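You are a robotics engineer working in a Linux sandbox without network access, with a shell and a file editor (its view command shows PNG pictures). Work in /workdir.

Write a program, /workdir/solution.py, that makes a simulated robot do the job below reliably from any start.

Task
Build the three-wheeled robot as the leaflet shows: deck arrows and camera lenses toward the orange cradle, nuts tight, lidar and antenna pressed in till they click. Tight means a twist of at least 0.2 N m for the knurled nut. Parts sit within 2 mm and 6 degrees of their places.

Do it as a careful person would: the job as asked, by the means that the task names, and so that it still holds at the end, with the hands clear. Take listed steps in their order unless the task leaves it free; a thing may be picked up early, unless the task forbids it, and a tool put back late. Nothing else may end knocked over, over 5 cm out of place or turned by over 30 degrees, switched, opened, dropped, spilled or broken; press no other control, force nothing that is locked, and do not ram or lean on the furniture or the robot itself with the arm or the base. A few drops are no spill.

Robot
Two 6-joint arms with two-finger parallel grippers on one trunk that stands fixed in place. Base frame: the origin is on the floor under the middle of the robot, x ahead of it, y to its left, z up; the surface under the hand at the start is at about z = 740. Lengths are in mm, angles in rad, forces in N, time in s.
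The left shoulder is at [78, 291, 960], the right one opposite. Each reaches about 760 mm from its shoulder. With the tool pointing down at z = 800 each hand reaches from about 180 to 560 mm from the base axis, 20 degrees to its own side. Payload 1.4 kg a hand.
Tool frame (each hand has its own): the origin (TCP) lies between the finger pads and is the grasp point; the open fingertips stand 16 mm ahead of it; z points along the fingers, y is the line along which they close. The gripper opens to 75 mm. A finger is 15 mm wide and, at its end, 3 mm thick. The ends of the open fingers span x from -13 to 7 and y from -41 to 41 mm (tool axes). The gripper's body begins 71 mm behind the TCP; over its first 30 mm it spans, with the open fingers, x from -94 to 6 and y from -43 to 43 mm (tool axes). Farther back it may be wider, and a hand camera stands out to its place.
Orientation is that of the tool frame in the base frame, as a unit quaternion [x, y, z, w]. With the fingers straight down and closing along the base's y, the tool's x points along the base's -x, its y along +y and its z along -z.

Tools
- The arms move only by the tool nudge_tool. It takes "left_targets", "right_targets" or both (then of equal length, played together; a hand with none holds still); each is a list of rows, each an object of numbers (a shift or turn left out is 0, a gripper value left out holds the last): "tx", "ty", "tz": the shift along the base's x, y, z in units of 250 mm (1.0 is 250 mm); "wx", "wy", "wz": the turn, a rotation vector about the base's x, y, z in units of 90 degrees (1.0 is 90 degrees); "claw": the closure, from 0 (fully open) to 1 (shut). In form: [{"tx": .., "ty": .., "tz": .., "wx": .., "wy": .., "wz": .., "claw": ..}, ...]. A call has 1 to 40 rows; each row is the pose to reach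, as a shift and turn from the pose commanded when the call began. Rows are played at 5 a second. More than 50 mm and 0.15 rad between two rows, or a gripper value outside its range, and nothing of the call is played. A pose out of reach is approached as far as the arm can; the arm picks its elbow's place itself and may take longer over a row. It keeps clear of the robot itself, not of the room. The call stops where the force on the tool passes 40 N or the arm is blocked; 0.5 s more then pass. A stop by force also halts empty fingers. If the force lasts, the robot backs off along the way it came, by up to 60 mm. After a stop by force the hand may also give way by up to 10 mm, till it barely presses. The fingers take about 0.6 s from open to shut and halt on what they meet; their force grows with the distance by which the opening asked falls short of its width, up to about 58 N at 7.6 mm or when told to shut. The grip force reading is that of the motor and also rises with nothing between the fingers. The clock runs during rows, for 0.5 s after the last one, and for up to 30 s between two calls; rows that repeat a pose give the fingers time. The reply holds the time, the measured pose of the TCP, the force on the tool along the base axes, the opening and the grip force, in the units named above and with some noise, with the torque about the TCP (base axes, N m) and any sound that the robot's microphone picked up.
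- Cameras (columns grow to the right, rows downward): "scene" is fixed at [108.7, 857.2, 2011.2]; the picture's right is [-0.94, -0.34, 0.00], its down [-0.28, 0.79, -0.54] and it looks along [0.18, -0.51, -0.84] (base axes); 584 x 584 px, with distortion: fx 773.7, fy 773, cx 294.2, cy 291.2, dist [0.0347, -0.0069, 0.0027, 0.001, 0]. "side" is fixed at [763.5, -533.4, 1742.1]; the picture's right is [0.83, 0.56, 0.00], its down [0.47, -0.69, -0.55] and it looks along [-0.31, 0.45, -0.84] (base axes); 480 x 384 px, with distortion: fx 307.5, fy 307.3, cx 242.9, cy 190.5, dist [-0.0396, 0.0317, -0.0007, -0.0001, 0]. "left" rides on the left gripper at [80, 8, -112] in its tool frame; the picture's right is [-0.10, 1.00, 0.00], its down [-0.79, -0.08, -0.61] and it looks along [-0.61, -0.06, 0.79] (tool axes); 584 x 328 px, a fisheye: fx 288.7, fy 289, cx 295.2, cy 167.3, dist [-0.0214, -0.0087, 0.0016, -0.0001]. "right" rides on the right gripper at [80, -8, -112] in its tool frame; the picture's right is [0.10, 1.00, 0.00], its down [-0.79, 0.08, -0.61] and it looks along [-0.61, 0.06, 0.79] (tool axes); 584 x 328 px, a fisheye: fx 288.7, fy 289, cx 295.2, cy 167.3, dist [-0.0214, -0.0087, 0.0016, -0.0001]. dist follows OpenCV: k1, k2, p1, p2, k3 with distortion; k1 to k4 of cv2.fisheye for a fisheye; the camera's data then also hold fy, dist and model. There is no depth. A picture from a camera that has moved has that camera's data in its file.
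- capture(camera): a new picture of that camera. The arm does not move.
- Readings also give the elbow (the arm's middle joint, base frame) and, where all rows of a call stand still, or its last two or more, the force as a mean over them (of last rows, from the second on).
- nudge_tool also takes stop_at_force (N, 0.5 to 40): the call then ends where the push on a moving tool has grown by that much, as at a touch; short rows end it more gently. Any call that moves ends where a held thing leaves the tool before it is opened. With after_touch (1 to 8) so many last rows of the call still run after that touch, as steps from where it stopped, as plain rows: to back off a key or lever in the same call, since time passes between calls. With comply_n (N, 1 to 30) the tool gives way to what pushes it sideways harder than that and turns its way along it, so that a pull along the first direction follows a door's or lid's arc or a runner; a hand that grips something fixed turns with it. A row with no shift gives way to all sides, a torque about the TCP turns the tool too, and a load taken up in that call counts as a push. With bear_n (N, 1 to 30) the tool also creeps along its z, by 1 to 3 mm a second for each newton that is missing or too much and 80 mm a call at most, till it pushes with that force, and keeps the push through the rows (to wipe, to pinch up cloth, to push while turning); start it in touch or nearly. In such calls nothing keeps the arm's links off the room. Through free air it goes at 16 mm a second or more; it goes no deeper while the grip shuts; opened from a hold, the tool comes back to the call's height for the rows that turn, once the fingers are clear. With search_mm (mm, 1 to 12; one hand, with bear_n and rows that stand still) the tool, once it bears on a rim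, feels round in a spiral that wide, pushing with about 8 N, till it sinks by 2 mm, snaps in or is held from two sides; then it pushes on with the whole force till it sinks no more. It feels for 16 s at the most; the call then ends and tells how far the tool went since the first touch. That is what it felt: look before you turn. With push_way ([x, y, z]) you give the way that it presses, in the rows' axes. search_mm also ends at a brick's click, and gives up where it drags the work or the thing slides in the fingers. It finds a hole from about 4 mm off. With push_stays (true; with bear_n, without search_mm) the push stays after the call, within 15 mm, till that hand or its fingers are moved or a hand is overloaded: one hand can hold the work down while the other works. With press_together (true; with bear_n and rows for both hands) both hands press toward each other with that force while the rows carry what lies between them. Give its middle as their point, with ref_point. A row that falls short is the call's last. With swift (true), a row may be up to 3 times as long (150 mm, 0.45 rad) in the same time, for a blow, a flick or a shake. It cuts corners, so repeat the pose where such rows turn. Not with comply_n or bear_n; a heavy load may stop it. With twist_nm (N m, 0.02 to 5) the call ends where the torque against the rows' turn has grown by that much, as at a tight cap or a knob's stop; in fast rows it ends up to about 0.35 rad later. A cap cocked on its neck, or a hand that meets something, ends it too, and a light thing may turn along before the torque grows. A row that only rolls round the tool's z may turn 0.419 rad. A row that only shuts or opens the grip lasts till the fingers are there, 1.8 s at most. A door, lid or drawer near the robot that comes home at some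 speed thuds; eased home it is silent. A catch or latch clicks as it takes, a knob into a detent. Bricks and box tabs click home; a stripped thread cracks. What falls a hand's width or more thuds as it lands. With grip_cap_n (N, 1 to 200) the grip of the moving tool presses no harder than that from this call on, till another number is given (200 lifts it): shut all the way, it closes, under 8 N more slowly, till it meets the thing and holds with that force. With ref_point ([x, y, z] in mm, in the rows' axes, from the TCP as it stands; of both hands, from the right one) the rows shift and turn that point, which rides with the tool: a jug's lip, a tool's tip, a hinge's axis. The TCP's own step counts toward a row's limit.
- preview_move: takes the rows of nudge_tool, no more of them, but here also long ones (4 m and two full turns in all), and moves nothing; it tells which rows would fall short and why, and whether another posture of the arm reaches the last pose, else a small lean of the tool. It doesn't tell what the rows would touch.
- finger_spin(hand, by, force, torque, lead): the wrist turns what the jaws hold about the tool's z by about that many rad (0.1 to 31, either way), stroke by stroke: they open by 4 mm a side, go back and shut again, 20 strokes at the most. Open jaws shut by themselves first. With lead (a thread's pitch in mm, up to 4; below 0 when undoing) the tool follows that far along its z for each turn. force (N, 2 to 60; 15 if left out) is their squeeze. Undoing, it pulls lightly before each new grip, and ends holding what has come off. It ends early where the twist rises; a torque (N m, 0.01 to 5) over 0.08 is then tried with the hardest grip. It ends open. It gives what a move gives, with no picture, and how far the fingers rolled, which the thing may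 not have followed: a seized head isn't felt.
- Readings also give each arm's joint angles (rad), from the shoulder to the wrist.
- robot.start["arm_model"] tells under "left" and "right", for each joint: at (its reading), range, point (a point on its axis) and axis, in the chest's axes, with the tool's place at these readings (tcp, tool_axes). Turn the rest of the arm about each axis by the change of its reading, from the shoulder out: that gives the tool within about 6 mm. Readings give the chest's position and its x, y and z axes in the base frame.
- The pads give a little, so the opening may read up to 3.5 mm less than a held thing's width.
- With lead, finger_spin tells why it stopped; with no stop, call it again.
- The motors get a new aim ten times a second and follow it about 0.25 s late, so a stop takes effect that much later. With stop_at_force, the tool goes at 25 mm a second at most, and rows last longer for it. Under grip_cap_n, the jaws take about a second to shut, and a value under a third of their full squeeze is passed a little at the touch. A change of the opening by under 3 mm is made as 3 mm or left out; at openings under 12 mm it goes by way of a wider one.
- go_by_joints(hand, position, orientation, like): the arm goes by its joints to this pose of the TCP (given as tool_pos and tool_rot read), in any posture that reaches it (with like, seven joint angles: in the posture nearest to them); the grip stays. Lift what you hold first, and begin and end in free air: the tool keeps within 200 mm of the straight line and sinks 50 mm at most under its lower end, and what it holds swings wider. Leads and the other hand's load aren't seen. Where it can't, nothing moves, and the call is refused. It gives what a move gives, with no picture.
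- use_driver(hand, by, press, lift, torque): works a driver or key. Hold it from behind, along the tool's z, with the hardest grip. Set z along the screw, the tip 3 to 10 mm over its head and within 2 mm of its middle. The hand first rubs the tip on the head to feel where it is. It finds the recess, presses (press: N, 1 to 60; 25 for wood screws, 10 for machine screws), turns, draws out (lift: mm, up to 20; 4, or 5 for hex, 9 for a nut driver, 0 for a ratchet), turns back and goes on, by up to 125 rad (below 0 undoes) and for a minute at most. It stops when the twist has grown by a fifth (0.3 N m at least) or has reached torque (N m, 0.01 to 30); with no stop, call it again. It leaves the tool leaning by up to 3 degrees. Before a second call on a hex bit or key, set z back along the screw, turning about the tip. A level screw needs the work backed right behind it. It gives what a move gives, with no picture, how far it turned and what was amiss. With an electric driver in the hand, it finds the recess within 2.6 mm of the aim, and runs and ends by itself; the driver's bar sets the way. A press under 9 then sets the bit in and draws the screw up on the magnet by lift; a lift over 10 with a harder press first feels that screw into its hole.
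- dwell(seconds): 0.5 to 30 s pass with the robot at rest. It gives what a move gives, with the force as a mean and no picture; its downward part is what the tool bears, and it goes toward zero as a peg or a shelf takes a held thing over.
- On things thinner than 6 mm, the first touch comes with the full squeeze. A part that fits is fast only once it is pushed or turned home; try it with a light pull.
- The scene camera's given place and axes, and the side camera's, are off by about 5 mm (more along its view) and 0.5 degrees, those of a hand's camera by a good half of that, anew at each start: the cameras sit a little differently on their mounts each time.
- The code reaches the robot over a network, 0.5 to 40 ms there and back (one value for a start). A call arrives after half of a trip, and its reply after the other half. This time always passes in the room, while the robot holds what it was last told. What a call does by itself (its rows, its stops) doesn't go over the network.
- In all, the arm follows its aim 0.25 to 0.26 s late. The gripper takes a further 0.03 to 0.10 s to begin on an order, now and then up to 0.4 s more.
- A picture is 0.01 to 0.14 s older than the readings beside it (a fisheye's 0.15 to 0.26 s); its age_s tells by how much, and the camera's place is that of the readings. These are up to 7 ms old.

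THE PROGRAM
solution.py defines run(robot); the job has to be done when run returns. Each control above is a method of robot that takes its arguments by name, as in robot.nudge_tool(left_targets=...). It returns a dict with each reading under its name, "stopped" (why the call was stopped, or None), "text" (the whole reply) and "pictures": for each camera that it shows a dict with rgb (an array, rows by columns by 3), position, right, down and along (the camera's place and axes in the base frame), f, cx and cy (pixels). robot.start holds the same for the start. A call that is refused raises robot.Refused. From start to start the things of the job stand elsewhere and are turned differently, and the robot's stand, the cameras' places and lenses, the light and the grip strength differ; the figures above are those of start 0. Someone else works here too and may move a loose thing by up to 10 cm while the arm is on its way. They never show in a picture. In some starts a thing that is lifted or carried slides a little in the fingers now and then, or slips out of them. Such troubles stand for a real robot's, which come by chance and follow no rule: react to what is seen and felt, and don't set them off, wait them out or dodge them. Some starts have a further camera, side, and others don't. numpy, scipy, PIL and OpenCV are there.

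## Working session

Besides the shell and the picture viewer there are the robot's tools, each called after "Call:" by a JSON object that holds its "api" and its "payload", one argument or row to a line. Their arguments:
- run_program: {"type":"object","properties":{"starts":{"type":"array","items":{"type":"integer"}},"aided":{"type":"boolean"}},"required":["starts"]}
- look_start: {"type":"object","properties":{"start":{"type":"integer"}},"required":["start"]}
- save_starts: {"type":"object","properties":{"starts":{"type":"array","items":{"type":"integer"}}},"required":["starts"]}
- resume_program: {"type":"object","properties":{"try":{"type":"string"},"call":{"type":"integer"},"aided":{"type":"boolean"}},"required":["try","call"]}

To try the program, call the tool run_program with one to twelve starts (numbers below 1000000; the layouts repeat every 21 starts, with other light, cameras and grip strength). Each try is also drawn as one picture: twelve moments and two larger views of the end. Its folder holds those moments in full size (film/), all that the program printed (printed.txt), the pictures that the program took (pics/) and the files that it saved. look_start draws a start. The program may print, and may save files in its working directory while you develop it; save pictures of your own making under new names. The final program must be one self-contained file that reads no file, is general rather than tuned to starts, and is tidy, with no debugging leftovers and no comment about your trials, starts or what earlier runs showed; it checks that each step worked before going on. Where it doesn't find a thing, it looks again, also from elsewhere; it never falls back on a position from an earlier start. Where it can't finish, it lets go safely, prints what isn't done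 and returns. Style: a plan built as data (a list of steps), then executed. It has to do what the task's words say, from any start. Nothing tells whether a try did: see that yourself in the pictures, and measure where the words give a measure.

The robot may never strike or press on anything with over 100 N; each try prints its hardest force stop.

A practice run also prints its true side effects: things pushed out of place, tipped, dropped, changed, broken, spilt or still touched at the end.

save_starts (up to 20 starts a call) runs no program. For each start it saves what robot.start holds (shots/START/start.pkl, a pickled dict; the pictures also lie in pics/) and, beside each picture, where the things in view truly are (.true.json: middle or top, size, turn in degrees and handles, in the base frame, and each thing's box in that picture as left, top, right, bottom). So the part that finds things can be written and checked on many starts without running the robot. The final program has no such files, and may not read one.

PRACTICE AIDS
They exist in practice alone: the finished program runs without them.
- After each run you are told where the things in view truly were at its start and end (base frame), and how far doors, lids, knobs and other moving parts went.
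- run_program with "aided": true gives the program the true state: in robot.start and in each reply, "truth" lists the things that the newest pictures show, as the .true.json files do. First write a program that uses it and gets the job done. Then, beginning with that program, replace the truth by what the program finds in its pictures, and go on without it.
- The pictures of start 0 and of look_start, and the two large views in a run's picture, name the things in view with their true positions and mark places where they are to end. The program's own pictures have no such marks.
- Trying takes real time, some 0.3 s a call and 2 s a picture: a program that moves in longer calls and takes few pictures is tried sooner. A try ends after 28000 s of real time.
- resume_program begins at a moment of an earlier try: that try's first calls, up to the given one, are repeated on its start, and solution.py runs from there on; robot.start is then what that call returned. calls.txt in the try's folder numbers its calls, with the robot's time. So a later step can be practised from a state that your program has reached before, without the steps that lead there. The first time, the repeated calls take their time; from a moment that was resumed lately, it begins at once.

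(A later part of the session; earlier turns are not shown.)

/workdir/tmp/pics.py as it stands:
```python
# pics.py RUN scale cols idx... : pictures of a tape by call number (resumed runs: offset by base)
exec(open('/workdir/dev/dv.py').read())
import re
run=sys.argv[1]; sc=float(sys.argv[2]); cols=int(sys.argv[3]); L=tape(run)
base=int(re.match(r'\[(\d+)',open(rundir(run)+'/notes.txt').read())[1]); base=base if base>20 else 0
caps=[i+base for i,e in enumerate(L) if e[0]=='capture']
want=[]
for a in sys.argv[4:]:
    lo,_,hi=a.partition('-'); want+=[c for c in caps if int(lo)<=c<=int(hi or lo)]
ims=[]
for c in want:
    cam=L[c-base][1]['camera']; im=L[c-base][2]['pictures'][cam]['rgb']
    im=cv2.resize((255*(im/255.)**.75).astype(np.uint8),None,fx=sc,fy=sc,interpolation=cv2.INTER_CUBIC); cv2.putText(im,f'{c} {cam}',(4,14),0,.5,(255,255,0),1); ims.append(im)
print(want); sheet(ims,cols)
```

```bash
cd /workdir && cat src/h_eyes.py src/i_grasps.py
```

```text
# ---------------------------------------------------------------- looking

KIT = {"lower": 1, "upper": 1, "battery": 1, "computer": 1, "drive": 3, "long": 3, "nut": 3,
       "lidar": 1, "stereo": 1, "antenna": 1, "short": 3}
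SWEEP = [(-120, 170), (-130, 440), (70, 470), (230, 420), (190, 150)]


class Eyes:
    """Takes the cameras where they are needed, and keeps the list of bodies true to what they show."""

    def __init__(self, rig):
        self.rig, self.sight, self.album, self.chassis, self.faced = rig, rig.sight, [], None, []

    def parts(self, kind):
        return [body for body in self.sight.bodies if body.kind == kind]

    def missing(self):
        return [kind for kind, count in KIT.items() for _ in range(count - len(self.parts(kind)))]

    def keep(self, count):
        """Drops all but the last pictures."""
        while len(self.album) > count:
            self.sight.forget(self.album.pop(0))

    def shoot(self, camera):
        """A new picture, by which the camera's place is corrected from what is built so far."""
        picture = self.rig.capture(camera)
        self.album.append(picture)
        self.keep(30)
        for body in self.sight.bodies:
            if body is self.chassis or body.seated and body.kind in ("lower", "upper"):
                self.sight.fit(picture, body)
        return picture

    def jostle(self, distance, degrees):
        """Allows for what is built having shifted and turned in the jig, in which it has some play."""
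        built = [self.chassis, *(body for body in self.sight.bodies if body.seated)]
        self.sight.nudge(built, np.zeros(3), spread(distance, distance, 0.02, 0.02, 0.02, degrees))

    def look(self, arm, target, near, far, slope, space=None, **wishes):
        travel(arm, (space or Space(arm)).viewpoint(np.array(target, float), near, far, slope, **wishes))
        return self.shoot(arm.hand)

    def nearest_arm(self, point):
        return min(self.rig.arms.values(), key=lambda arm: norm(arm_base(arm.hand) - point) + 1000 * bool(arm.load))

    def calibrate(self):
        """Finds the chassis, and learns from it how the arms and cameras truly stand."""
        sight = self.sight
        for heading in (1.05, 1.25, 0.85, 1.1):
            pictures = []
            for arm in self.rig.arms.values():
                travel(arm, PARKED[arm.hand] + (SIDE[arm.hand] * heading, 0, 0, 0, 0, 0))
                pictures.append(self.shoot(arm.hand))
            for picture in pictures:
                for finger in sight.fingers[picture.camera][:2]:
                    sight.fit(picture, finger)
            found = [found for picture in pictures for found in Search(sight, [picture]).candidates("station")[:1]]
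            for frame, _, _ in sorted(found, key=lambda found: -found[2]):
                before = sight.belief.copy()
                chassis = sight.add("station", shift(*frame[:3, 3]) @ STATION, spread(35, 35, 0.01, 0.01, 0.01, 8))
                if all(sight.fit(picture, chassis, 0.6) for picture in pictures):
                    self.chassis = chassis
                    break
                sight.forget(chassis)
                sight.belief = before
            if self.chassis:
                break
        else:
            raise Trouble("the chassis is not to be seen")
        sight.station = sight.where(self.chassis) @ STATION
        for arm in self.rig.arms.values():
            for roll, slope in ((-70, 60), (0, 75), (70, 45)):
                picture = self.look(arm, carry(sight.where(self.chassis), (0, 0, 40)), 270, 340, slope, roll=radians(roll))
                for finger in sight.fingers[arm.hand][:2]:
                    sight.fit(picture, finger)
        sight.station = sight.where(self.chassis) @ STATION
        self.chassis.kind, self.chassis.shape = "chassis", SHAPES["chassis"]
        for kind, frame in (("jig", sight.where(self.chassis)), ("racks", sight.station)):
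            sight.tie(sight.add(kind, frame, np.eye(6)), self.chassis, frame, spread(0.3, 0.3, 0.1, 0.01, 0.01, 0.05))
        Search(sight, self.album).find("leaflet")

    def sweep(self):
        """Pictures of the whole bench."""
        for arm in self.rig.arms.values():
            for x, y in SWEEP:
                target = carry(self.sight.station, (x, -SIDE[arm.hand] * y, 0)) + self.sight.random.normal(size=3) * (20, 20, 0)
                self.look(arm, target, 300, 460, 60)
            travel(arm, PARKED[arm.hand])
        for camera in self.rig.fixed_cameras:
            self.shoot(camera)

    def search(self):
        """Looks in the pictures at hand for whatever is not known; tells whether all is known then."""
        search = Search(self.sight, self.album)
        for kind in ["leaflet"] * (not self.parts("leaflet")) + self.missing():
            body = search.find(kind)
            note("found", kind, body and self.sight.where(body)[:3, 3])  #dbg
        return not self.missing()

    def survey(self):
        for _ in range(2):
            self.sweep()
            if self.search():
                break
        self.rig.floor = BENCH
        self.keep(0)

    def check(self, picture, *wanted):
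        """Fits the loose parts that are near in the picture, and looks for those that are gone; tells whether none was."""
        sight, gone = self.sight, []
        for body in sorted(sight.bodies, key=lambda body: -body.shape.radius):
            if body.kind in KIT and not body.seated and not body.hand:
                gain, area = sight.presence(picture, body)
                if body in wanted or area > 300:
                    if gain < -0.8 or sight.fit(picture, body, 0.4) == 0 and (gain < 0.3 or body in wanted):
                        gone.append(body)
            elif body in wanted:
                sight.fit(picture, body, 0.4)
        if gone:
            self.relocate(gone)
        return not gone

    def relocate(self, bodies):
        """Looks for these parts anew: first round where they were, then all over the bench."""
        places = [self.sight.where(body)[:3, 3] for body in bodies]
        note("relocate", [body.kind for body in bodies], places)  #dbg
        for body in bodies:
            self.sight.forget(body)
        self.keep(1)
        self.rig.floor = BENCH + 60
        for place in places[:3]:
            ways = []
            for slope in (70, 45):
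                picture = self.look(self.nearest_arm(place), (*place[:2], BENCH + 20), 300, 420, slope, unlike=ways)
                ways.append(self.sight.where(picture)[:3, 2])
        if self.search():
            self.rig.floor = BENCH
        else:
            self.survey()

    def face(self, body):
        """Tells the stereo camera's front from its back by the lighter strip under its lenses, and whether it stayed in place."""
        sight, evidence, ways = self.sight, 0, []
        patches = np.array([[(11.45, y, z) for y in np.linspace(-half, half, 9) for z in heights]
                            for half, heights in ((25, (3.5, 5.5, 7.5)), (12, (15, 18, 21)))])
        for _ in range(4):
            frame = sight.where(body)
            picture = self.look(self.nearest_arm(frame[:3, 3]), carry(frame, body.shape.middle), 200, 340, 40,
                                unlike=[frame[:3, 1]] * 3 + ways)
            if not self.check(picture, body):
                return False
            camera = inverse(sight.where(body)) @ sight.where(picture)
            side = np.sign(camera[0, 3])
            points = carry(inverse(camera), patches * (side, 1, 1))
            pixels, depth = picture.pixels(points), norm(points, axis=2)
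            seen = picture.shows(pixels) & (sight.cast(picture, unit(points).reshape(-1, 3))[0].reshape(depth.shape) > depth - 2)
            if seen.mean(1).min() > 0.4:
                strip, panel = (np.median(row[mask]) for row, mask in zip(sample(picture.tones, pixels)[..., 0], seen))
                evidence += side * np.clip(np.log(strip / panel) / 0.2 - 1, -1, 1) * abs(unit(camera[:3, 3])[0])
                note("face", side, np.log(strip / panel), evidence, camera[:3, 3])  #dbg
            if abs(evidence) > 0.45:
                break
            ways = [sight.where(picture)[:3, 2]]
        if evidence < 0:
            sight.belief.values[body] = sight.belief.values[body] @ HALF_TURNS[1]
        self.faced.append(body)
        return True
# ---------------------------------------------------------------- grasps and moves

HOVER, DETOUR = 45.0, 2.5
ACROSS = turn("z", np.pi / 2)
PAD = np.array([(4.9, 13.3), (-3.6, 13.3), (-22, -8), (4.9, -8)])
LOW_BALLS = np.array([(82, 0, -115, 18), (5, 0, 14.5, 1.5), (-3, 0, 14.5, 1.5), (-85, 0, -66, 14), (-44, 0, -165, 35)])

# Pairs of faces that the pads can take: the frame between them, whose y is the line of closing, then their
# distance and their half sizes along x and z. A cylinder is touched along a line, so one half size is 0.
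HANDLES = {
    "drive": [(np.eye(4), 35.1, 13.5, 14.4),
              *((shift(29.2) @ turn("x", radians(roll)), 51.2, 9.5, 0) for roll in range(-36, 37, 9))],
    "short": [(np.eye(4), 14, 0, 15)],
    "long": [(np.eye(4), 14, 0, 25)],
    "lower": [(shift(-8.1, 0, 10) @ ACROSS, 42.4, 39, 6), (shift(52.1, 0, 7.5) @ ACROSS, 40.4, 31, 3.5),
              (shift(52.1, 0, 7.5), 62.4, 20, 3.5), *((shift(-8.1, y, 10), 2.3, 12, 6) for y in (-38.1, 38.1))],
    "upper": [*((shift(z=10.5) @ way, 37, 0, 6.5) for way in ROUND[:12]), (shift(57.9, 0, 7.5) @ ACROSS, 30.3, 36, 3.5)],
    "nut": [(shift(z=11.65), 26.2, 0, 5.3)],
    "battery": [(shift(z=15) @ ACROSS, 35.3, 35.5, 15), (shift(z=15), 71, 17.6, 15)],
    "computer": [(shift(z=8.35) @ ACROSS, 33, 27.6, 8.35), (shift(z=8.35), 55.2, 16.5, 8.35)],
    "stereo": [(shift(z=14) @ ACROSS, 22.6, 14, 14), (shift(z=14), 64.6, 11.3, 14)],
    "lidar": [(shift(z=32.8), 46.2, 0, 10.5)],
    "antenna": [(shift(z=48), 8.3, 0, 20)],
}


class Grasps:
    """The tool poses, in a part's frame, at which the pads hold it firmly and nothing else of the hand touches it."""

    def __init__(self, kind):
        shape, found, pad = SHAPES[kind], [], ConvexHull(PAD).equations
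        leans = turn("y", np.pi + radians(np.arange(-135, 136, 7.5)))
        for frame, width, half_x, half_z in HANDLES[kind]:
            face = np.array([(x, 0, z) for x in np.arange(-half_x, half_x + 0.1, 1.5) for z in np.arange(-half_z, half_z + 0.1, 0.5)])
            heights = np.linspace(-half_z, half_z, 2 * int(half_z / 6) + 3) if half_z else [0]
            anchors = [(0, 0, z) for z in heights] + [(x, 0, half_z / 2) for x in (5 - half_x, half_x - 5) if half_x > 15]
            depths = shift(z=[-4.5, -8, -11.5] if half_x * half_z == 0 else [-7.5, -11])[:, None, None, None]
            tools = (pose(at=anchors)[:, None, None] @ leans[:, None] @ HALF_TURNS @ depths).reshape(-1, 4, 4)
            points = carry(inverse(tools), face)[..., ::2]
            touch = (points @ pad[:, :2].T + pad[:, 2] < 0).all(-1)[..., None]
            count = touch.sum(1) + 1e-6
            middle = (points * touch).sum(1) / count
            extent = np.sqrt(((points - middle[:, None]) ** 2 * touch).sum((1, 2)) / count[:, 0])
            tools = frame @ tools
            balls = placed(tools, hand_balls("left", width + 5))
            gap = (shape.distance(balls[..., :3].reshape(-1, 3)).reshape(len(tools), -1) - balls[..., 3]).min(1)
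            lever = norm(tools[:, :3, 3] + 7 * tools[:, :3, 2] - shape.middle, axis=1)
            cost = ((3.5 / np.maximum(extent, 0.1)) ** 2 + (lever / 40) ** 2 + (max(width - 55, 0) / 9) ** 2
                    + 2 * (width < 6) + 2 * abs(frame[2, 1]) + 0.7 * (half_z == 0))
            found += [(tools[k], width, cost[k]) for k in np.flatnonzero((extent > 1.9) & (gap > 0.5))]
        tools, widths, costs = (np.array(column) for column in zip(*found))
        signs = ((KINDS[kind].turns[:, None] @ tools) * np.sqrt(np.arange(2, 18)).reshape(4, 4)).sum((2, 3)).min(0)
        unlike = np.unique(signs.round(5), return_index=True)[1]
        self.tools, self.widths, self.costs = tools[unlike], widths[unlike], costs[unlike]


@dataclass
class Move:
    """One pick and one put of a part: at its seat if final, else on the bench."""
    arm: Arm
    grasp: np.ndarray
    width: float
    target: np.ndarray
    final: bool
    cost: float


class Planner:
    """Chooses hand and grasp for taking a part to its seat, or to a spot on the bench from which that is easier."""

    def __init__(self, rig):
        self.rig, self.sight, self.grasps = rig, rig.sight, {kind: Grasps(kind) for kind in HANDLES}

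    def costs(self, body, frames, grasps, widths, rise=HOVER, careful=True):
        """For each arm, part frame and grasp, how awkward it is to come down on the part from that far above."""
        tools = frames[:, None] @ grasps
        low = (tools[..., 2, :] @ np.c_[LOW_BALLS[:, :3], np.ones(len(LOW_BALLS))].T - LOW_BALLS[:, 3]).min(-1)
        index = np.nonzero((low > BENCH) & (tools[..., 2, 2] < 0.05) & (abs(tools[..., 2, 1]) < 0.7))
        costs = np.full((2, *tools.shape[:2]), np.inf)
        for arm, cost in zip(self.rig.arms.values(), costs):
            ends = arm.joints_for(shift(z=[0, rise])[:, None] @ tools[index])
            cost[index] = arm.strain(ends).mean(0) + 0.8 * (1 + tools[index][:, 2, 2]) + 2 * tools[index][:, 2, 1] ** 2
            if careful:
                space, gaps = Space(arm, skip=[body]), np.where(np.isfinite(cost), FAR, 0)
                for height, width in itertools.product(rise * np.linspace(0, 1, 3 + int(rise / 40)) ** 1.5, set(widths)):
                    open_ = np.argwhere((gaps > 0.7) & (widths == width))
                    for first in range(0, len(open_), 1000):
                        chunk = tuple(open_[first:first + 1000].T)
                        found = space.clearance(arm.joints_for(backed(tools[chunk], height)), min(width + 7, OPEN), loaded=False)
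                        gaps[chunk] = np.minimum(gaps[chunk], np.nan_to_num(found))
                cost += np.where(gaps > 0.7, np.maximum(6 - gaps, 0) ** 2 / 14, np.inf)
        return costs

    def spots(self, body):
        """Part frames at free places, indexed by place and heading, then by turns that don't matter; and their costs."""
        sight, shape, known = self.sight, body.shape, KINDS[body.kind]
        places = np.c_[sight.random.uniform((215, -600), (620, 600), (600, 2)), np.full(600, BENCH)]
        if body.kind in ("lower", "upper"):
            places[:80] = carry(sight.station, DECK_RACKS.repeat(40, 0) + sight.random.uniform(-1, 1, (80, 3)) * (28, 24, 0))
        reach = norm((shape.edge_points - shape.middle)[:, :2], axis=1).max()
        disc = np.mgrid[-96:97:12, -96:97:12, 9:10].reshape(3, -1).T
        disc = np.vstack([disc[norm(disc[:, :2], axis=1) < reach], *carry(ROUND, [(reach, 0, 9), (reach, 0, 60)])])
        balls = placed(pose(at=places), np.c_[disc, np.zeros(len(disc))])
        room = Space(self.rig.arms["left"], skip=[body]).gaps(balls, floor=1).min(1)
        room[:80] *= 2 if body.kind in ("lower", "upper") else 1
        room[~sight.on_bench(places, reach + 25)] = 0
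        far = np.array([norm((places - arm_base(hand))[:, :2], axis=1) for hand in HANDS])
        chosen, free = [], room > 8.5
        for distance in [far.max(0), *far] * 6:
            if free.any():
                chosen.append(np.where(free, abs(distance - 400) / 10 - np.minimum(room, 25), np.inf).argmin())
                free &= norm(places - places[chosen[-1]], axis=1) > 30 + 3 * len(chosen)
        stance = known.stances[0] @ shift(*-shape.middle)
        stance = shift(z=-carry(stance, shape.corners)[:, 2].min()) @ stance
        headings = UPRIGHT if len(known.turns) >= len(ROUND) else ROUND[:len(ROUND) // len(known.turns)]
        frames = pose(at=places[chosen])[:, None, None] @ headings[:, None] @ stance @ known.turns
        return frames.reshape(-1, len(known.turns), 4, 4), np.repeat(np.maximum(25 - room[chosen], 0) / 15, len(headings))

    def plan(self, body, seats, seat_costs, rise, whim):
        """The first move of the cheapest way to any of these seat frames; None if the part cannot be taken where it is.

        The costs of the picks are blurred by the whim, so that a further try is not the same as the last.
        """
        grasps, turns = self.grasps[body.kind], KINDS[body.kind].turns
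        picks = self.costs(body, self.sight.where(body) @ turns, grasps.tools, grasps.widths)
        picks += whim * self.sight.random.random(picks.shape) + whim * self.sight.random.random((2, 1, 1))
        puts = self.costs(body, seats, grasps.tools, grasps.widths, rise) + seat_costs[:, None]
        ranks = [(costs.min((0, 1)) + grasps.costs) for costs in (picks, puts)]
        if not np.isfinite(ranks[0]).any():
            return None
        chosen = np.unique([np.argsort(rank)[:150] for rank in (*ranks, (picks.min(1) + puts.min(1)).min(0) + grasps.costs)])
        picks, puts, effort = picks[..., chosen], puts[..., chosen], grasps.costs[chosen]
        tools, widths = grasps.tools[chosen], grasps.widths[chosen]
        taken, seated = picks.min(1) + effort, puts.min(1)
        onward = seated
        if (taken + seated).min() >= ranks[0].min() + ranks[1].min() + DETOUR:
            spots, spot_costs = self.spots(body)
            rests = self.costs(body, spots.reshape(-1, 4, 4), tools, widths, careful=False).reshape(2, *spots.shape[:2], len(chosen))
            checked = set()
            while len(spots):
                onward, rest = seated, rests.min(2)
                for _ in range(2):
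                    values = (rest + (onward + effort)[:, None]).min((0, 2)) + spot_costs + DETOUR
                    detours = rest + values[:, None]
                    onward = np.minimum(seated, detours.min(1))
                side, grasp = np.unravel_index((taken + onward).argmin(), taken.shape)
                spot = detours[side, :, grasp].argmin()
                if spot in checked or seated[side, grasp] <= onward[side, grasp]:
                    break
                checked.add(spot)
                rests[:, spot] = self.costs(body, spots[spot], tools, widths)
        total = taken + onward
        note("plan", body.kind, "direct", (taken + seated).min(), "best", total.min(), "pick", ranks[0].min(), "seat", ranks[1].min())  #dbg
        if not np.isfinite(total).any():
            raise Trouble(f"no grasp takes the {body.name} to its place")
        side, grasp = np.unravel_index(total.argmin(), total.shape)
        final = seated[side, grasp] <= onward[side, grasp]
        target = seats[puts[side, :, grasp].argmin()] if final else spots[spot, rests[side, spot, :, grasp].argmin()]
        spun = turns[picks[side, :, grasp].argmin()]
        return Move(self.rig.arms[HANDS[side]], spun @ tools[grasp], widths[grasp], target @ inverse(spun), final, total.min())

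    def stroke(self, body, seat):
        """The arm, and its tool poses from the part's foot, for a long and easy clockwise turn of the part in its seat."""
        grasps, turns = self.grasps[body.kind], np.concatenate([ROUND[::-1]] * 2)
        costs = self.costs(body, pose(at=seat[:3, 3]) @ ROUND[::-1], grasps.tools, grasps.widths + 5, 8)
        costs = np.tile(costs, (1, 2, 1)) + grasps.costs
        best = np.inf, None, None
        for count in range(3, 16):
            spans = sliding_window_view(costs, count, 1)
            effort = (spans.mean(-1) + 6) / (count - 1)
            side, first, grasp = np.unravel_index(effort.argmin(), effort.shape)
            if effort.min() < best[0]:
                best = effort.min(), self.rig.arms[HANDS[side]], turns[first:first + count] @ grasps.tools[grasp]
        if best[1] is None:
            raise Trouble(f"no hand can turn the {body.name}")
        return best[1:]

    def spot_for(self, arm):
        """Where the arm can set down what it holds."""
        body = arm.load
        spots, spot_costs = self.spots(body)
        frames, grasp = spots.reshape(-1, 4, 4), inverse(self.sight.belief.values[body])
        for careful in (True, False):
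            costs = self.costs(body, frames, grasp[None], np.array([arm.opening]), careful=careful)[HANDS.index(arm.hand), :, 0]
            if np.isfinite(costs).any():
                return frames[(costs + spot_costs.repeat(spots.shape[1])).argmin()]
        raise Trouble(f"there is no place to set the {body.name} down")
```

```bash
cd /workdir && cat dev/tail.py dev/m_main.py dev/m_x3.py dev/build.py dev/dv.py tmp/p1.py; cat n
```

```text
# ======================================================================== dev tail
import pickle, time, traceback, io, base64, zlib, os
np.set_printoptions(precision=2, suppress=True, linewidth=220)
_T0 = time.time(); _NOTES = []; _TAPE = None
def _fmt(a):
    if isinstance(a, (float, np.floating)): return f"{a:.2f}"
    if isinstance(a, (list, tuple)): return "(" + " ".join(_fmt(b) for b in a) + ")"
    return str(a)
def note(*a):
    _NOTES.append(f"[{len(_TAPE.log) - 1 + _TAPE.base if _TAPE else 0} {time.time() - _T0:.0f}s] " + " ".join(_fmt(b) for b in a))
    if ECHO: print(_NOTES[-1])
ECHO = False
class Tape:
    def __init__(s, robot):
        s._r = robot; s.start = robot.start; s.Refused = robot.Refused; s.base = 0
        s.log = [("start", {}, s.slim(robot.start), 0)]; s.spent = 0
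    def slim(s, r):
        r = dict(r)
        if "pictures" in r:
            r["pictures"] = {c: {**p, "rgb": cv2.imencode(".png", np.asarray(p["rgb"]))[1].tobytes()} for c, p in r["pictures"].items()}
        return r
    def __getattr__(s, name):
        def call(**kw):
            t = time.time()
            try: r = getattr(s._r, name)(**kw)
            except s.Refused as e:
                s.log.append((name, kw, {"refused": str(e)}, time.time() - t)); note("REFUSED", name, e); raise
            s.log.append((name, kw, s.slim(r), time.time() - t)); s.spent += time.time() - t
            return r
        return call
class _P(pickle.Pickler):
    def persistent_id(s, o):
        if isinstance(o, type) and globals().get(o.__name__) is o and o.__module__ == Trouble.__module__: return ("g", o.__name__)
        if isinstance(o, Shape):
            for k, v in SHAPES.items():
                if v is o: return ("s", k)
        if isinstance(o, Tape): return ("r", 0)
class _U(pickle.Unpickler):
    def persistent_load(s, i): return globals()[i[1]] if i[0] == "g" else SHAPES[i[1]] if i[0] == "s" else _TAPE
def freeze(o):
    f = io.BytesIO(); _P(f).dump(o); return zlib.compress(f.getvalue(), 1)
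def thaw(b): return _U(io.BytesIO(zlib.decompress(b))).load()
def checkpoint(o, name=""):
    if SAVE:
        n = len(_TAPE.log) - 1 + _TAPE.base
        open(f"state_{n}.bin", "wb").write(freeze(o)); note("checkpoint", name)
SAVE = True
_final_run = globals().get("run")
def run(robot):
    global _TAPE
    _TAPE = Tape(robot)
    try: dev_main(_TAPE)
    except BaseException:
        note(traceback.format_exc()); print(traceback.format_exc()[-300:])
    finally:
        pickle.dump(_TAPE.log, open("tape.pkl", "wb")); open("notes.txt", "w").write("\n".join(_NOTES) + "\n")
        print(f"calls {len(_TAPE.log) - 1} pics {sum(e[0] == 'capture' for e in _TAPE.log)} real {time.time() - _T0:.0f}s in calls {_TAPE.spent:.0f}s")
RESUME = None; FIRST = 0; LAST = 19
def resume(run, n):
    import glob
    _TAPE.base = n
    eyes = thaw(open(glob.glob(f"/workdir/runs/{run}*/state_{n}.bin")[0], "rb").read())
    for k, v in dict(clicks=0, still=False).items(): eyes.rig.__dict__.setdefault(k, v)
    for h, arm in eyes.rig.arms.items(): arm.__dict__.setdefault('friction', Friction(h)); arm.__dict__.setdefault('stopped', False)
    eyes.__dict__.setdefault('faced', [])
    if not eyes.parts("jig"):
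        S = eyes.sight; f = S.where(eyes.chassis); S.tie(S.add("jig", f, np.eye(6)), eyes.chassis, f, spread(0.3, 0.3, 0.1, 0.01, 0.01, 0.05))
    return eyes
def dev_main(robot):
    if RESUME: eyes = resume(*RESUME)
    else:
        eyes = Eyes(Rig(robot))
        eyes.calibrate(); eyes.survey(); checkpoint(eyes, "surveyed")
    hands = Hands(eyes)
    for k, step in list(enumerate(PLAN))[FIRST:LAST]:
        note("=== STEP", k, step.kind)
        hands.place(step); checkpoint(eyes, f"done {k}")
exec(open("/workdir/dev/m_main.py").read())
MAX_MISHAPS = 1
def after_screw(arm, path, done, opening):
    rig = arm.rig
    M = lambda: (rig.reply[arm.hand + "_ft_torque"][2], arm.opening, rig.reply[arm.hand + "_gripper_force"], np.degrees(arm.aim - arm.reading))
    for k in range(3):
        rig.take_in(rig.robot.dwell(seconds=1)); note("dwell", M())
    P = path()
    arm.swing(P[done - 1::-1], opening)
    arm.grip(0); note("regrip", M())
    for u in np.arange(1, 9) / 6:
        arm.play(arm.lead([P[0] + u * (P[1] - P[0])])[0], {}); note("fwd", u * 15, M())
    arm.swing(P[2:4], opening)
    arm.grip(0); note("regrip", M())
    for u in np.arange(1, 13) / 6:
        arm.play(arm.lead([P[3] + u * (P[2] - P[3])])[0], {}); note("back", u * 15, M())
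    arm.swing(P[done:done + 1], opening)
def dev_main(robot):
    eyes = resume("013", 41); hands = Hands(eyes); rig = eyes.rig; deck = eyes.parts("upper")[0]; deck.seated = True
    arm = rig.arms["right"]
    def probe():
        for d in (0.05, -0.05):
            arm.follow([arm.joints + d], 15); note("probe", np.degrees(arm.aim - arm.reading))
    probe(); arm.stopped = True; q = arm.reading; arm.reset(); note("reset", arm.stopped, np.degrees(arm.reading - q)); probe()
    jostle = eyes.jostle
    def both(a, b): rig.sight.nudge([deck] + [p for p in rig.sight.bodies if p.seated and p is not deck and p.kind != "nut"], np.zeros(3), spread(3, 3, .1, .1, .1, 3))
    for k in (17, 16, 18, 13):
        note("=== STEP", k)
        eyes.jostle = both if k != 13 else jostle
        if k == 13:
            for p in rig.sight.bodies: p.seated = False
        try: hands.place(PLAN[k])
        except Trouble as t:
            note("GAVE UP", t)
            for arm in rig.arms.values():
                if arm.load: hands.let_go(arm, 50, spread(2, 2, 2, 3, 3, 3))
        del eyes.jostle; checkpoint(eyes)
#!/usr/bin/env python
"""build.py            -> final solution.py (no #dbg lines)
build.py MAIN.py [k=v] -> dev solution.py with tail and dev_main from MAIN.py"""
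import sys,glob,re
src="\n\n".join(open(f).read().strip("\n")+"\n" for f in sorted(glob.glob('/workdir/src/*.py')))
if len(sys.argv)<2:
    src="".join(l for l in src.splitlines(True) if not l.rstrip().endswith('#dbg'))
else:
    src+=open('/workdir/dev/tail.py').read()+"\n"+open(sys.argv[1]).read()+"\n"+"".join(a+"\n" for a in sys.argv[2:])
compile(src,'solution.py','exec')
open('/workdir/solution.py','w').write(src); print('built',src.count("\n"),'lines')
import sys,pickle,glob,json,time,os
sys.path.insert(0,'/workdir/dev')
for f in sorted(glob.glob('/workdir/src/*.py'))+['/workdir/dev/tail.py']: exec(compile(open(f).read(),f,'exec'))
from base import runlog,pics,load,things,save
ECHO=True; SAVE=False
def rundir(run):
    a=str(run).split('_'); return glob.glob(f'/workdir/runs/{int(a[0]):03d}_'+('start'+a[1] if len(a)>1 else '*'))[0]
def tape(run):
    L=pickle.load(open(rundir(run)+'/tape.pkl','rb'))
    for e in L:
        for p in e[2].get('pictures',{}).values(): p['rgb']=cv2.imdecode(np.frombuffer(p['rgb'],np.uint8),1)
    return L
def state(run,n): return thaw(open(f'{rundir(run)}/state_{n}.bin','rb').read())
class Replay:
    """feeds the recorded replies in order, whatever is asked"""
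    class Refused(Exception): pass
    class End(BaseException): pass
    def __init__(s,L,i=0,stop=None): s.L=L; s.i=i; s.start=L[i][2]; s.stop=stop or len(L)-1
    def __getattr__(s,name):
        def call(**kw):
            if s.i>=s.stop: raise Replay.End()
            s.i+=1; e=s.L[s.i]
            assert e[0]==name and set(e[1])>={k for k in kw if 'targets' in k} and e[1].get('camera')==kw.get('camera'),(s.i,e[0],list(e[1]),name,list(kw))
            return e[2]
        return call
def rd(S,r):
    for h in HANDS:
        q=np.array(r[h+'_joint angles']); s=SIDE[h]; q=np.array([s*q[0],q[1],q[3],q[4],s*(q[5]-np.pi/2),s*q[6]])
        S.read(h,q,r[h+'_gripper_width'])
def draw(S,pic,bodies,sc=2,label=''):
    im=cv2.resize((255*(pic.rgb/255.)**.75).astype(np.uint8),None,fx=sc,fy=sc,interpolation=cv2.INTER_CUBIC)
    for b in bodies:
        e=S.edges(pic,b,1500)
        if e is None: continue
        for p,t in zip(e.pixels,e.trust):
            x,y=np.round((p+.5)*sc-.5).astype(int); im[y:y+1+(sc>2),x:x+1+(sc>2)]=(0,255,0) if t>.9 else (255,0,255)
    cv2.putText(im,str(label),(4,14),0,.5,(255,255,0),1); return im
def sheet(ims,cols,path='/workdir/tmp/a.png'):
    H=max(i.shape[0] for i in ims);W=max(i.shape[1] for i in ims); m=np.zeros(((len(ims)+cols-1)//cols*H,cols*W,3),np.uint8)
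    for k,i in enumerate(ims): m[k//cols*H:k//cols*H+i.shape[0],k%cols*W:k%cols*W+i.shape[1]]=i
    save(path,m)
def truthpose(t):
    n=t['name']; c=np.array(t['centre']); Y=turn('z',radians(t['yaw'])); P=pose(at=c)@Y
    if n=='drive unit': return 'drive',P@turn('y',-radians(min(t['tilt'],11.5)))@shift(6)
    if 'spacer' in n: return n.split()[0],P@turn('x',radians(t['tilt']))
    if 'deck' in n: return n.split()[0],P@turn('z',-np.pi/2)@shift(z=-t['size'][2]/2)
    k={'robot battery':'battery','robot computer':'computer','stereo camera':'stereo','knurled nut':'nut'}[n]
    return k,P@turn('z',-np.pi/2)@shift(z=-t['size'][2]/2)
CENTRES={0:(425,-20),4:(475,-70),6:(475,30)}
def centre(lay):
    if lay%21 in CENTRES: return CENTRES[lay%21]
    c=[t['centre'] for t in things(lay%21) if t['name']=='upper deck'][0]; return c[0]-45,c[1]+235

def views(run):
    """yields (index, camera, picture data, last readings) and every reading in between via cb"""
    L=tape(run); return L
class Feed:
    """walks a tape: readings go into the rig, pictures are returned"""
    def __init__(s,run,rig=None,i=0):
        s.L=tape(run); s.i=i; s.start=s.L[0][2]; s.rig=rig or Rig(s); s.S=s.rig.sight
    def next(s):
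        while s.i+1<len(s.L):
            s.i+=1; n,kw,r,_=s.L[s.i]
            if n=='capture': return s.S.take(kw['camera'],r['pictures'][kw['camera']])
            if 'refused' not in r: s.rig.take_in(r)
def last_state(run):
    return state(run,max(int(f.split('_')[-1][:-4]) for f in glob.glob(rundir(run)+'/state_*.bin')))
def start_of(run): return int(rundir(run).split('start')[-1])
exec(open('/workdir/dev/dv.py').read()); ECHO=False
class R: pass
SEATS=[('drive',T@shift(78,0,45),11.4) for T in THIRDS]+[('short',T@shift(-66,0,45),101) for T in THIRDS]+[('lower',shift(z=60),71),('computer',shift(52,0,64),7),('battery',shift(-8,0,64),12)]+[('long',T@shift(-66,0,89),67) for T in THIRDS]+[('upper',shift(z=114),17)]+[('nut',T@shift(-66,0,118),13) for T in THIRDS]+[('antenna',shift(-30.2,52,126.6),12),('lidar',shift(z=122.7),8),('stereo',shift(58,0,118),7)]
def world(lay):
    r=R(); r.start=load(lay); rig=Rig(r); S=rig.sight; rig.floor=BENCH; z=spread(*[.01]*6)
    for h in HANDS: S.belief.values[h,'base']=pose(at=arm_base(h))
    c=centre(lay); c=(round((c[0]-25)/50)*50+25,round((c[1]-30)/50)*50+30)
    S.station=shift(*c,BENCH); C=S.station@STATION; S.add('chassis',C,z); S.add('racks',S.station,z); S.add('leaflet',shift(c[0]+215,c[1],BENCH),z)
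    for k,T in map(truthpose,things(lay)): S.add(k,T,z)
    S.add('antenna',S.station@shift(90,-391,14),z); S.add('lidar',shift(400,-680,BENCH),z); S.add('nut',shift(300,-680,BENCH),z)
    return rig,C
if __name__=='__main__':
  P=None
  for lay in map(int,sys.argv[1:]):
    rig,C=world(lay); S=rig.sight; t=time.time()
    if P is None: P=Planner(rig); print({k:len(g.costs) for k,g in P.grasps.items()},time.time()-t)
    P.rig,P.sight=rig,S; out=[]; t=time.time()
    for kind,T,entry in SEATS:
        body=next((b for b in S.bodies if b.kind==kind and not b.seated),None)
        if body is None: out.append(kind[:3]+':none'); S.add(kind,C@T,spread(*[.01]*6)).seated=True; continue
        lifts=np.array([0,12,24,36]) if kind in('short','long') else np.array([0,10,20]) if kind=='lower' else np.zeros(1); turns=KINDS[kind].turns
        seats=(shift(z=lifts)[:,None]@C@T@turns).reshape(-1,4,4); s=''
        for hop in range(4):
            _NOTES.clear()
            try: m=P.plan(body,seats,np.repeat(lifts/24,len(turns)),entry+12)
            except Trouble: s+='NOWAY'+_NOTES[-1].split('pick')[1].replace(' ','_'); break
            if m is None: p=S.where(body); s+=f'NOPICK({p[0,3]:.0f},{p[1,3]:.0f},y{np.degrees(np.arctan2(p[1,0],p[0,0])):.0f})'; break
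            a,b=S.where(body)@m.turn@m.grasp,m.target@m.grasp
            s+=f"{m.arm.hand[0].upper()}w{m.width:.0f}:{np.degrees(np.arccos(-a[2,2])):.0f}>{np.degrees(np.arccos(-b[2,2])):.0f}"; S.belief.values[body]=m.target
            if m.final: s+='/'+_NOTES[-1].split('best ')[1].split('.')[0]; break
        out.append(kind[:3]+':'+s); S.belief.values[body]=C@T; body.seated=True
    print(lay,C[:2,3],f'{time.time()-t:.0f}s',' '.join(out),flush=True)
#!/bin/bash
# n [run] [grep -v pattern]: short notes of a run
d=$(ls -d /workdir/runs/${1:-}* | tail -1); echo $d; grep -v " fit \|candidate\|found ${2:+\\|$2}" $d/notes.txt | sed 's/  */ /g' | cut -c1-${W:-200}
```

```bash
cd /workdir && W=150 ./n 026 "rub\|creep" | grep -n "turned\|regrip\|fwd\|back\|dwell" | tail -38 | cut -c1-130
```

```text
92:[322 404s] turned 6 10 -0.05 M (-0.05 0.18 0.05) F (-6.30 -6.20 -0.40) 25.80 14.70 lag [ 0.32 1.9 -1.54 1.55 1.57 2.35] off [ 0
93:[324 410s] turned 7 10 -0.01 M (0.01 0.12 0.08) F (-6.60 -6.00 -0.10) 25.80 14.90 lag [ 0.42 0.94 -0.32 0.91 1.46 2.42] off [1.
94:[326 417s] turned 8 10 0.05 M (-0.01 0.12 0.13) F (-7.00 -6.40 0.40) 25.80 15.30 lag [ 0.45 2.12 -1.82 1.87 1.66 2.61] off [ 0.
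96:[330 425s] turned 9 10 -0.02 M (0.03 0.17 0.07) F (-1.90 -1.90 0.90) 25.80 14.40 lag [0.41 1.15 0.07 0.46 1.7 2.56] off [ 0.17 
97:[332 431s] turned 10 10 -0.02 M (0.02 0.14 0.06) F (-5.10 -5.20 0.90) 25.80 14.30 lag [ 0.5 1.31 -0.57 0.94 1.83 2.11] off [ 1.
98:[334 438s] turned 11 10 0.00 M (0.00 0.15 0.08) F (-3.80 -2.90 -0.10) 25.80 14.80 lag [ 0.46 1.6 -1.03 1.34 1.87 2.6 ] off [ 1.
100:[338 445s] turned 12 10 0.02 M (-0.04 0.16 0.10) F (-6.70 -5.40 -0.50) 25.80 14.60 lag [ 0.39 1.36 -0.68 0.92 1.99 2.69] off [
101:[349 459s] turned 13 10 0.02 M (0.19 -0.09 0.10) F (-6.70 -4.90 -0.80) 25.80 14.80 lag [ 0.48 1.55 -1.24 1.83 2.08 4.58] off [
102:[353 465s] turned 14 3 0.15 M (-0.01 0.00 0.23) F (7.10 2.40 0.50) 25.80 14.50 lag [ 0.61 -1.96 1.32 -2.2 2.08 4.86] off [ 0.8
104:[357 469s] turned 15 1 0.15 M (0.03 -0.06 0.23) F (8.60 2.80 -0.20) 25.70 27.40 lag [ 0.51 -2.23 0.97 -1.15 1.6 3.01] off [-0.
105:[359 472s] turned 16 1 0.25 M (-0.01 0.09 0.33) F (8.50 3.30 1.20) 25.80 47.90 lag [ 0.55 -2.49 1.58 -1.82 1.27 3.24] off [ 0.
106:[361 474s] turned 17 1 0.41 M (-0.01 0.05 0.49) F (6.90 4.20 0.10) 26.00 50.50 lag [ 0.36 -2.3 1.33 -1.67 1.16 4.2 ] off [-0.3
108:[365 478s] turned 18 1 0.38 M (0.03 0.03 0.46) F (8.00 2.40 0.20) 26.20 49.70 lag [ 0.44 -2.45 1.43 -2.09 0.98 4.72] off [ 1.3
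109:[366 479s] dwell (0.39 26.00 49.80 [ 0.41 -2.45 1.43 -1.81 0.81 3.23])
110:[367 481s] dwell (0.35 26.00 49.60 [ 0.39 -2.41 1.33 -1.7 0.72 3.22])
111:[368 483s] dwell (0.35 26.00 49.70 [ 0.39 -2.36 1.3 -1.7 0.7 3.13])
112:[370 485s] regrip (-0.07 25.50 49.60 [-0.33 0.51 0.63 -0.34 -1.11 -0.69])
113:[371 486s] fwd 2.50 (0.54 25.70 50.00 [ 0.52 -2.4 1.2 -1.3 1.33 3.26])
114:[372 488s] fwd 5.00 (0.72 25.70 49.50 [ 0.42 -2.25 0.93 -1.34 1.23 4.75])
115:[373 489s] fwd 7.50 (0.73 25.80 49.80 [ 0.37 -2.43 1.31 -1.77 1.09 5.45])
116:[374 490s] fwd 10.00 (0.62 25.80 50.20 [ 0.35 -2.75 1.94 -2.32 1. 5.05])
117:[375 491s] fwd 12.50 (0.59 26.00 50.60 [ 0.44 -2.36 1.29 -1.88 0.86 4.65])
118:[376 492s] fwd 15.00 (0.51 26.20 50.70 [ 0.44 -2.5 1.54 -2.23 0.95 5.34])
119:[377 493s] fwd 17.50 (0.40 26.00 50.10 [ 0.38 -2.77 2.03 -2.3 0.76 3.84])
120:[378 494s] fwd 20.00 (0.34 25.80 50.10 [ 0.38 -2.42 1.36 -1.55 0.87 3.11])
121:[380 496s] regrip (0.16 26.00 50.00 [ 0.46 -2.07 1.04 -1.32 1.1 0.96])
122:[381 498s] back 2.50 (-0.16 26.00 50.50 [-0.42 1.27 -0.87 0.48 -0.87 -1.55])
123:[382 499s] back 5.00 (-0.40 26.00 49.70 [-0.52 1.12 -0.58 0.36 -1.19 -2.36])
124:[383 500s] back 7.50 (-0.33 26.00 49.60 [-0.53 1. -0.35 0.29 -1.35 -2.82])
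125:[384 501s] back 10.00 (-0.37 26.00 50.80 [-0.65 -2.28 1.27 1. -0.87 -2.74])
126:[385 502s] back 12.50 (-0.37 26.00 49.60 [-0.65 1.21 -0.81 1. -0.91 -2.89])
127:[386 504s] back 15.00 (-0.34 26.00 49.60 [-0.67 0.98 -0.33 0.57 -0.96 -2.63])
128:[387 505s] back 17.50 (-0.32 26.00 50.40 [-0.6 -2.31 1.31 0.93 -0.83 -2.59])
129:[388 506s] back 20.00 (-0.27 26.00 50.10 [-0.6 1.25 -0.86 0.92 -0.86 -2.32])
130:[389 507s] back 22.50 (-0.24 26.00 50.10 [-0.62 1.06 -0.5 0.58 -0.91 -2.19])
131:[390 508s] back 25.00 (-0.23 26.00 49.50 [-0.63 -2.26 -0.22 0.92 -1.13 -2.43])
132:[391 509s] back 27.50 (-0.16 26.00 49.60 [-0.64 1. -0.41 0.51 -1.27 -2.27])
133:[392 510s] back 30.00 (-0.18 26.00 49.70 [-0.55 -2.34 1.21 0.79 -1.14 -2.13])
```

```bash
cd /workdir && W=170 ./n 026 "rub\|creep\|turned" | sed -n 1,75p; python tmp/pics.py 026 1.3 2 195 198 207 219 222 226 227
```

```text
/workdir/runs/026_start14
[42 5s] probe [0.32 0.66 0.92 0.69 0.75 0.75]
[43 6s] probe [-0.34 -0.88 -1.17 -0.85 -1.03 -0.75]
[44 6s] reset False [ 0.1 -0.01 0.1 -0.01 0.13 0.01]
[45 7s] probe [0.52 0.84 0.56 0.91 0.87 1.04]
[46 8s] probe [-0.36 -0.76 -1.1 -1.01 -1.05 -0.91]
[46 8s] === STEP 17
[46 8s] plan lidar direct 0.43 best 0.43 pick 0.35 seat 0.43
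[46 8s] move right 46.20 True [ 467.18 -256.52 762.23] [-34.64 52.03 77.08 50.56 2.34 60.52] [ 0.11 40.58 93.12 47.14 0.4 75.27]
[53 15s] pick miss [0.69 0.02 1.26 0.01 0.08 0.36] above 29.84 opening 62.20
[55 16s] gripped 47.10 46.20 50.40
[67 32s] approach [-2.37 0.4 4.24 0.23 3.86 -0.01] lean [ 0.01 3.82 -0. ]
[79 49s] down [-0.07 1.55 -4.88 -0.06 -0.07 0. ] 3.42 to 2.00
[87 61s] press 5 [ 466.12 -254.85 820.29] F (0.40 -0.10 8.00) (0.05 0.08 0.02) lag [-0.1 2.45 1.48 -0.94 1.75 0.05] 0
[88 62s] press 11 [ 465.71 -254.66 818.98] F (-1.10 -0.30 13.50) (0.02 0.09 0.05) lag [-0.16 3.94 2.32 -1.12 3.02 0.03] 0
[89 63s] TEXT (heard: snap)
[89 63s] press 17 [ 465.35 -254.86 817.18] F (-0.60 0.10 19.60) (0.08 0.08 0.02) lag [-0.19 5.37 3.16 -1.24 4.23 0.01] 0
[90 64s] press 23 [ 464.3 -255.46 815.22] F (-1.00 -0.40 23.70) (0.06 0.13 0.03) lag [-0.03 6.8 3.93 -1.45 5.6 0.03] 0
[91 65s] press 28 [ 462.73 -255.81 812.5 ] F (0.70 -0.60 27.60) (0.11 0.13 0.00) lag [-0.03 7.88 4.49 -1.6 6.65 0.02] 0
[92 66s] press 32 [ 461.55 -255.35 809.22] F (1.90 -0.60 30.20) (0.10 0.13 0.01) lag [-0.1 8.46 5.13 -1.79 7.56 0. ] 0
[93 67s] press 35 [ 461.73 -255.57 808.84] F (1.60 0.50 33.50) (0.13 0.13 0.03) lag [-0.08 9.23 5.58 -1.85 8.23 -0.01] 0
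[95 70s] TROUBLE the lidar does not click
[95 71s] plan lidar direct 0.99 best 0.99 pick 0.91 seat 0.43
[95 71s] move right 46.20 True [ 467.18 -256.61 762.19] [ 12.59 39.85 94.12 46.89 0.08 -78.71] [ 0.61 42.63 89.44 48.75 0.28 60.73]
[102 78s] pick miss [-0.62 1.09 0.22 -0.08 -0.1 -0.06] above 28.91 opening 62.20
[105 80s] gripped 48.60 46.20 49.90
[106 82s] down [ 0.09 0.28 -7.54 0.01 -0.02 0. ] 0.76 to 2.00
[113 88s] press 5 [ 466.77 -252.86 819.52] F (0.70 -0.30 9.30) (0.00 0.09 -0.03) lag [ 0.02 2.44 1.48 -0.99 -1.87 -0.02] 0
[114 89s] press 11 [ 466.17 -252.92 818.51] F (-2.80 -1.20 12.60) (-0.01 0.07 -0.03) lag [ 0.04 3.96 2.35 -1.36 -3.31 -0.01] 0
[115 90s] press 17 [ 466.32 -252.66 817.17] F (1.50 -0.50 18.70) (0.02 0.14 0.02) lag [ 0.05 5.39 3.29 -1.59 -4.76 -0.02] 0
[116 91s] press 23 [ 465.29 -253.03 815.58] F (0.10 -0.30 25.00) (-0.09 0.14 -0.05) lag [ 0.11 6.91 4.01 -1.85 -6.19 -0.01] 0
[117 92s] press 28 [ 463.26 -252.78 811.65] F (0.60 -0.20 28.00) (-0.09 0.06 -0.01) lag [ 0.02 7.78 4.59 -2.08 -7.45 -0.03] 0
[118 93s] press 32 [ 462.53 -252.87 809.53] F (0.20 -1.20 30.20) (-0.10 0.11 0.03) lag [ 0.03 8.53 5.22 -2.33 -8.44 -0.02] 0
[119 94s] press 35 [ 462.37 -252.71 808.98] F (-1.40 -0.90 32.90) (-0.13 0.09 -0.04) lag [ 0. 9.3 5.62 -2.43 -9.2 -0.03] 0
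[121 98s] TROUBLE the lidar does not click
[121 98s] GAVE UP the lidar could not be fitted
[121 98s] checkpoint 
[121 98s] === STEP 16
[121 99s] plan antenna direct 0.41 best 0.41 pick 0.33 seat 0.41
[121 99s] move right 8.30 True [ 493.99 -308.44 766.39] [-22.22 55.44 67.78 59.63 -6.62 73.27] [-9.47 48.19 78.28 57.05 -6.44 68.09]
[128 108s] pick miss [-0.99 -1.66 1.77 0.22 -0.08 0.08] above 37.00 opening 24.30
[131 110s] TROUBLE the fingers do not get down beside the antenna
[133 113s] plan antenna direct 0.84 best 0.84 pick 0.75 seat 0.41
[133 113s] move right 8.30 True [ 493.97 -309.13 766.44] [-16.77 49.92 74.99 56.44 7.9 93.45] [ 1.54 41.96 86.34 51.9 -7.17 -85.55]
[142 122s] pick miss [ 0.47 0.91 -1.39 -0.33 0.08 -0.16] above 37.00 opening 24.30
[147 125s] gripped 8.20 8.30 49.90
[159 146s] approach [-2.65 0.5 4.5 0.32 4.75 -0.01] lean [ 0.23 4.47 -0. ]
[179 189s] down [ 0.95 1.35 -3.33 0.05 -0.11 0. ] 4.67 to 2.00
[182 199s] press 5 [ 494.31 -307.75 807.5 ] F (1.00 -0.70 6.70) (-0.05 0.08 -0.01) lag [ 0.02 2.52 1.52 0.16 -1.23 -0.05] 0
[183 200s] press 11 [ 493.97 -307.67 806.27] F (2.10 0.00 14.30) (-0.05 0.13 -0.05) lag [ 0.01 4.11 2.38 0.31 -1.63 -0.05] 0
[184 202s] TEXT (heard: snap)
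[184 202s] press 17 [ 493.45 -307.9 804.47] F (0.00 0.10 17.60) (-0.12 0.20 -0.03) lag [ 0.09 5.59 3.27 0.42 -2.06 0.01] 0
[185 204s] press 23 [ 492.95 -308.11 803.16] F (-1.40 0.80 23.40) (-0.10 0.13 -0.04) lag [ 0.12 7.14 4.26 0.4 -2.46 -0.01] 0
[186 205s] press 28 [ 490.27 -308.15 799.33] F (-1.00 0.30 26.20) (-0.10 0.12 -0.04) lag [ 0.12 8.19 4.8 0.39 -2.81 -0. ] 0
[187 207s] press 32 [ 489.74 -308.14 796.36] F (2.70 -0.90 30.20) (-0.11 0.21 -0.02) lag [ 0.11 8.94 5.45 0.55 -3.08 -0.02] 0
[188 209s] press 35 [ 489.47 -307.56 795.67] F (1.70 -1.00 31.50) (-0.08 0.18 -0.04) lag [ 0.03 9.71 5.94 0.53 -3.3 -0.01] 0
[192 215s] TROUBLE the antenna does not click
[192 215s] GAVE UP the antenna could not be fitted
[192 216s] checkpoint 
[192 216s] === STEP 18
[195 220s] face 1.00 1.17 0.63 [139.26 19.88 172.69]
[195 220s] plan stereo direct 0.43 best 0.43 pick 0.28 seat 0.42
[195 220s] move right 22.60 True [ 408.57 -252.61 755.89] [ -6.54 18.01 142.5 22.1 7.42 -86.43] [ 18.4 34.93 108.43 40.35 6.9 -68.44]
[198 223s] relocate (stereo) ([ 289.5 -390.65 737.98])
[207 234s] face 1.00 0.85 0.65 [141.94 5.1 164.43]
[207 234s] plan stereo direct 0.45 best 0.45 pick 0.28 seat 0.41
[207 234s] move right 22.60 True [ 408.46 -254.08 755.92] [-16.88 21.13 137.34 23.45 -7.41 83.86] [ -3.64 30.43 116.13 34.67 -7.39 87.9 ]
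[214 241s] pick miss [-0.36 -1.13 -0.06 0.2 -0.05 0.14] above 20.07 opening 38.60
[216 242s] gripped 23.30 22.60 49.70
[228 263s] approach [-3.49 0.14 7.41 -1.21 4.24 0.12] lean [-1.3 4.09 0. ]
[238 280s] down [-1.81 5.21 -0.29 1.51 0.56 0.37] 6.71 to 0.00
[245 291s] down [-1.76 -1.21 -2.23 0.58 0.76 -0.58] 4.77 to 0.00
[252 303s] down [ 0.11 -1.41 -1.99 1.01 0.52 -0.78] 5.01 to 0.00
[264 317s] verify (0.81 0.73) [-1.5 0.53 0.56 0.59 2.67 0.05]
[264 318s] checkpoint 
[227]
```

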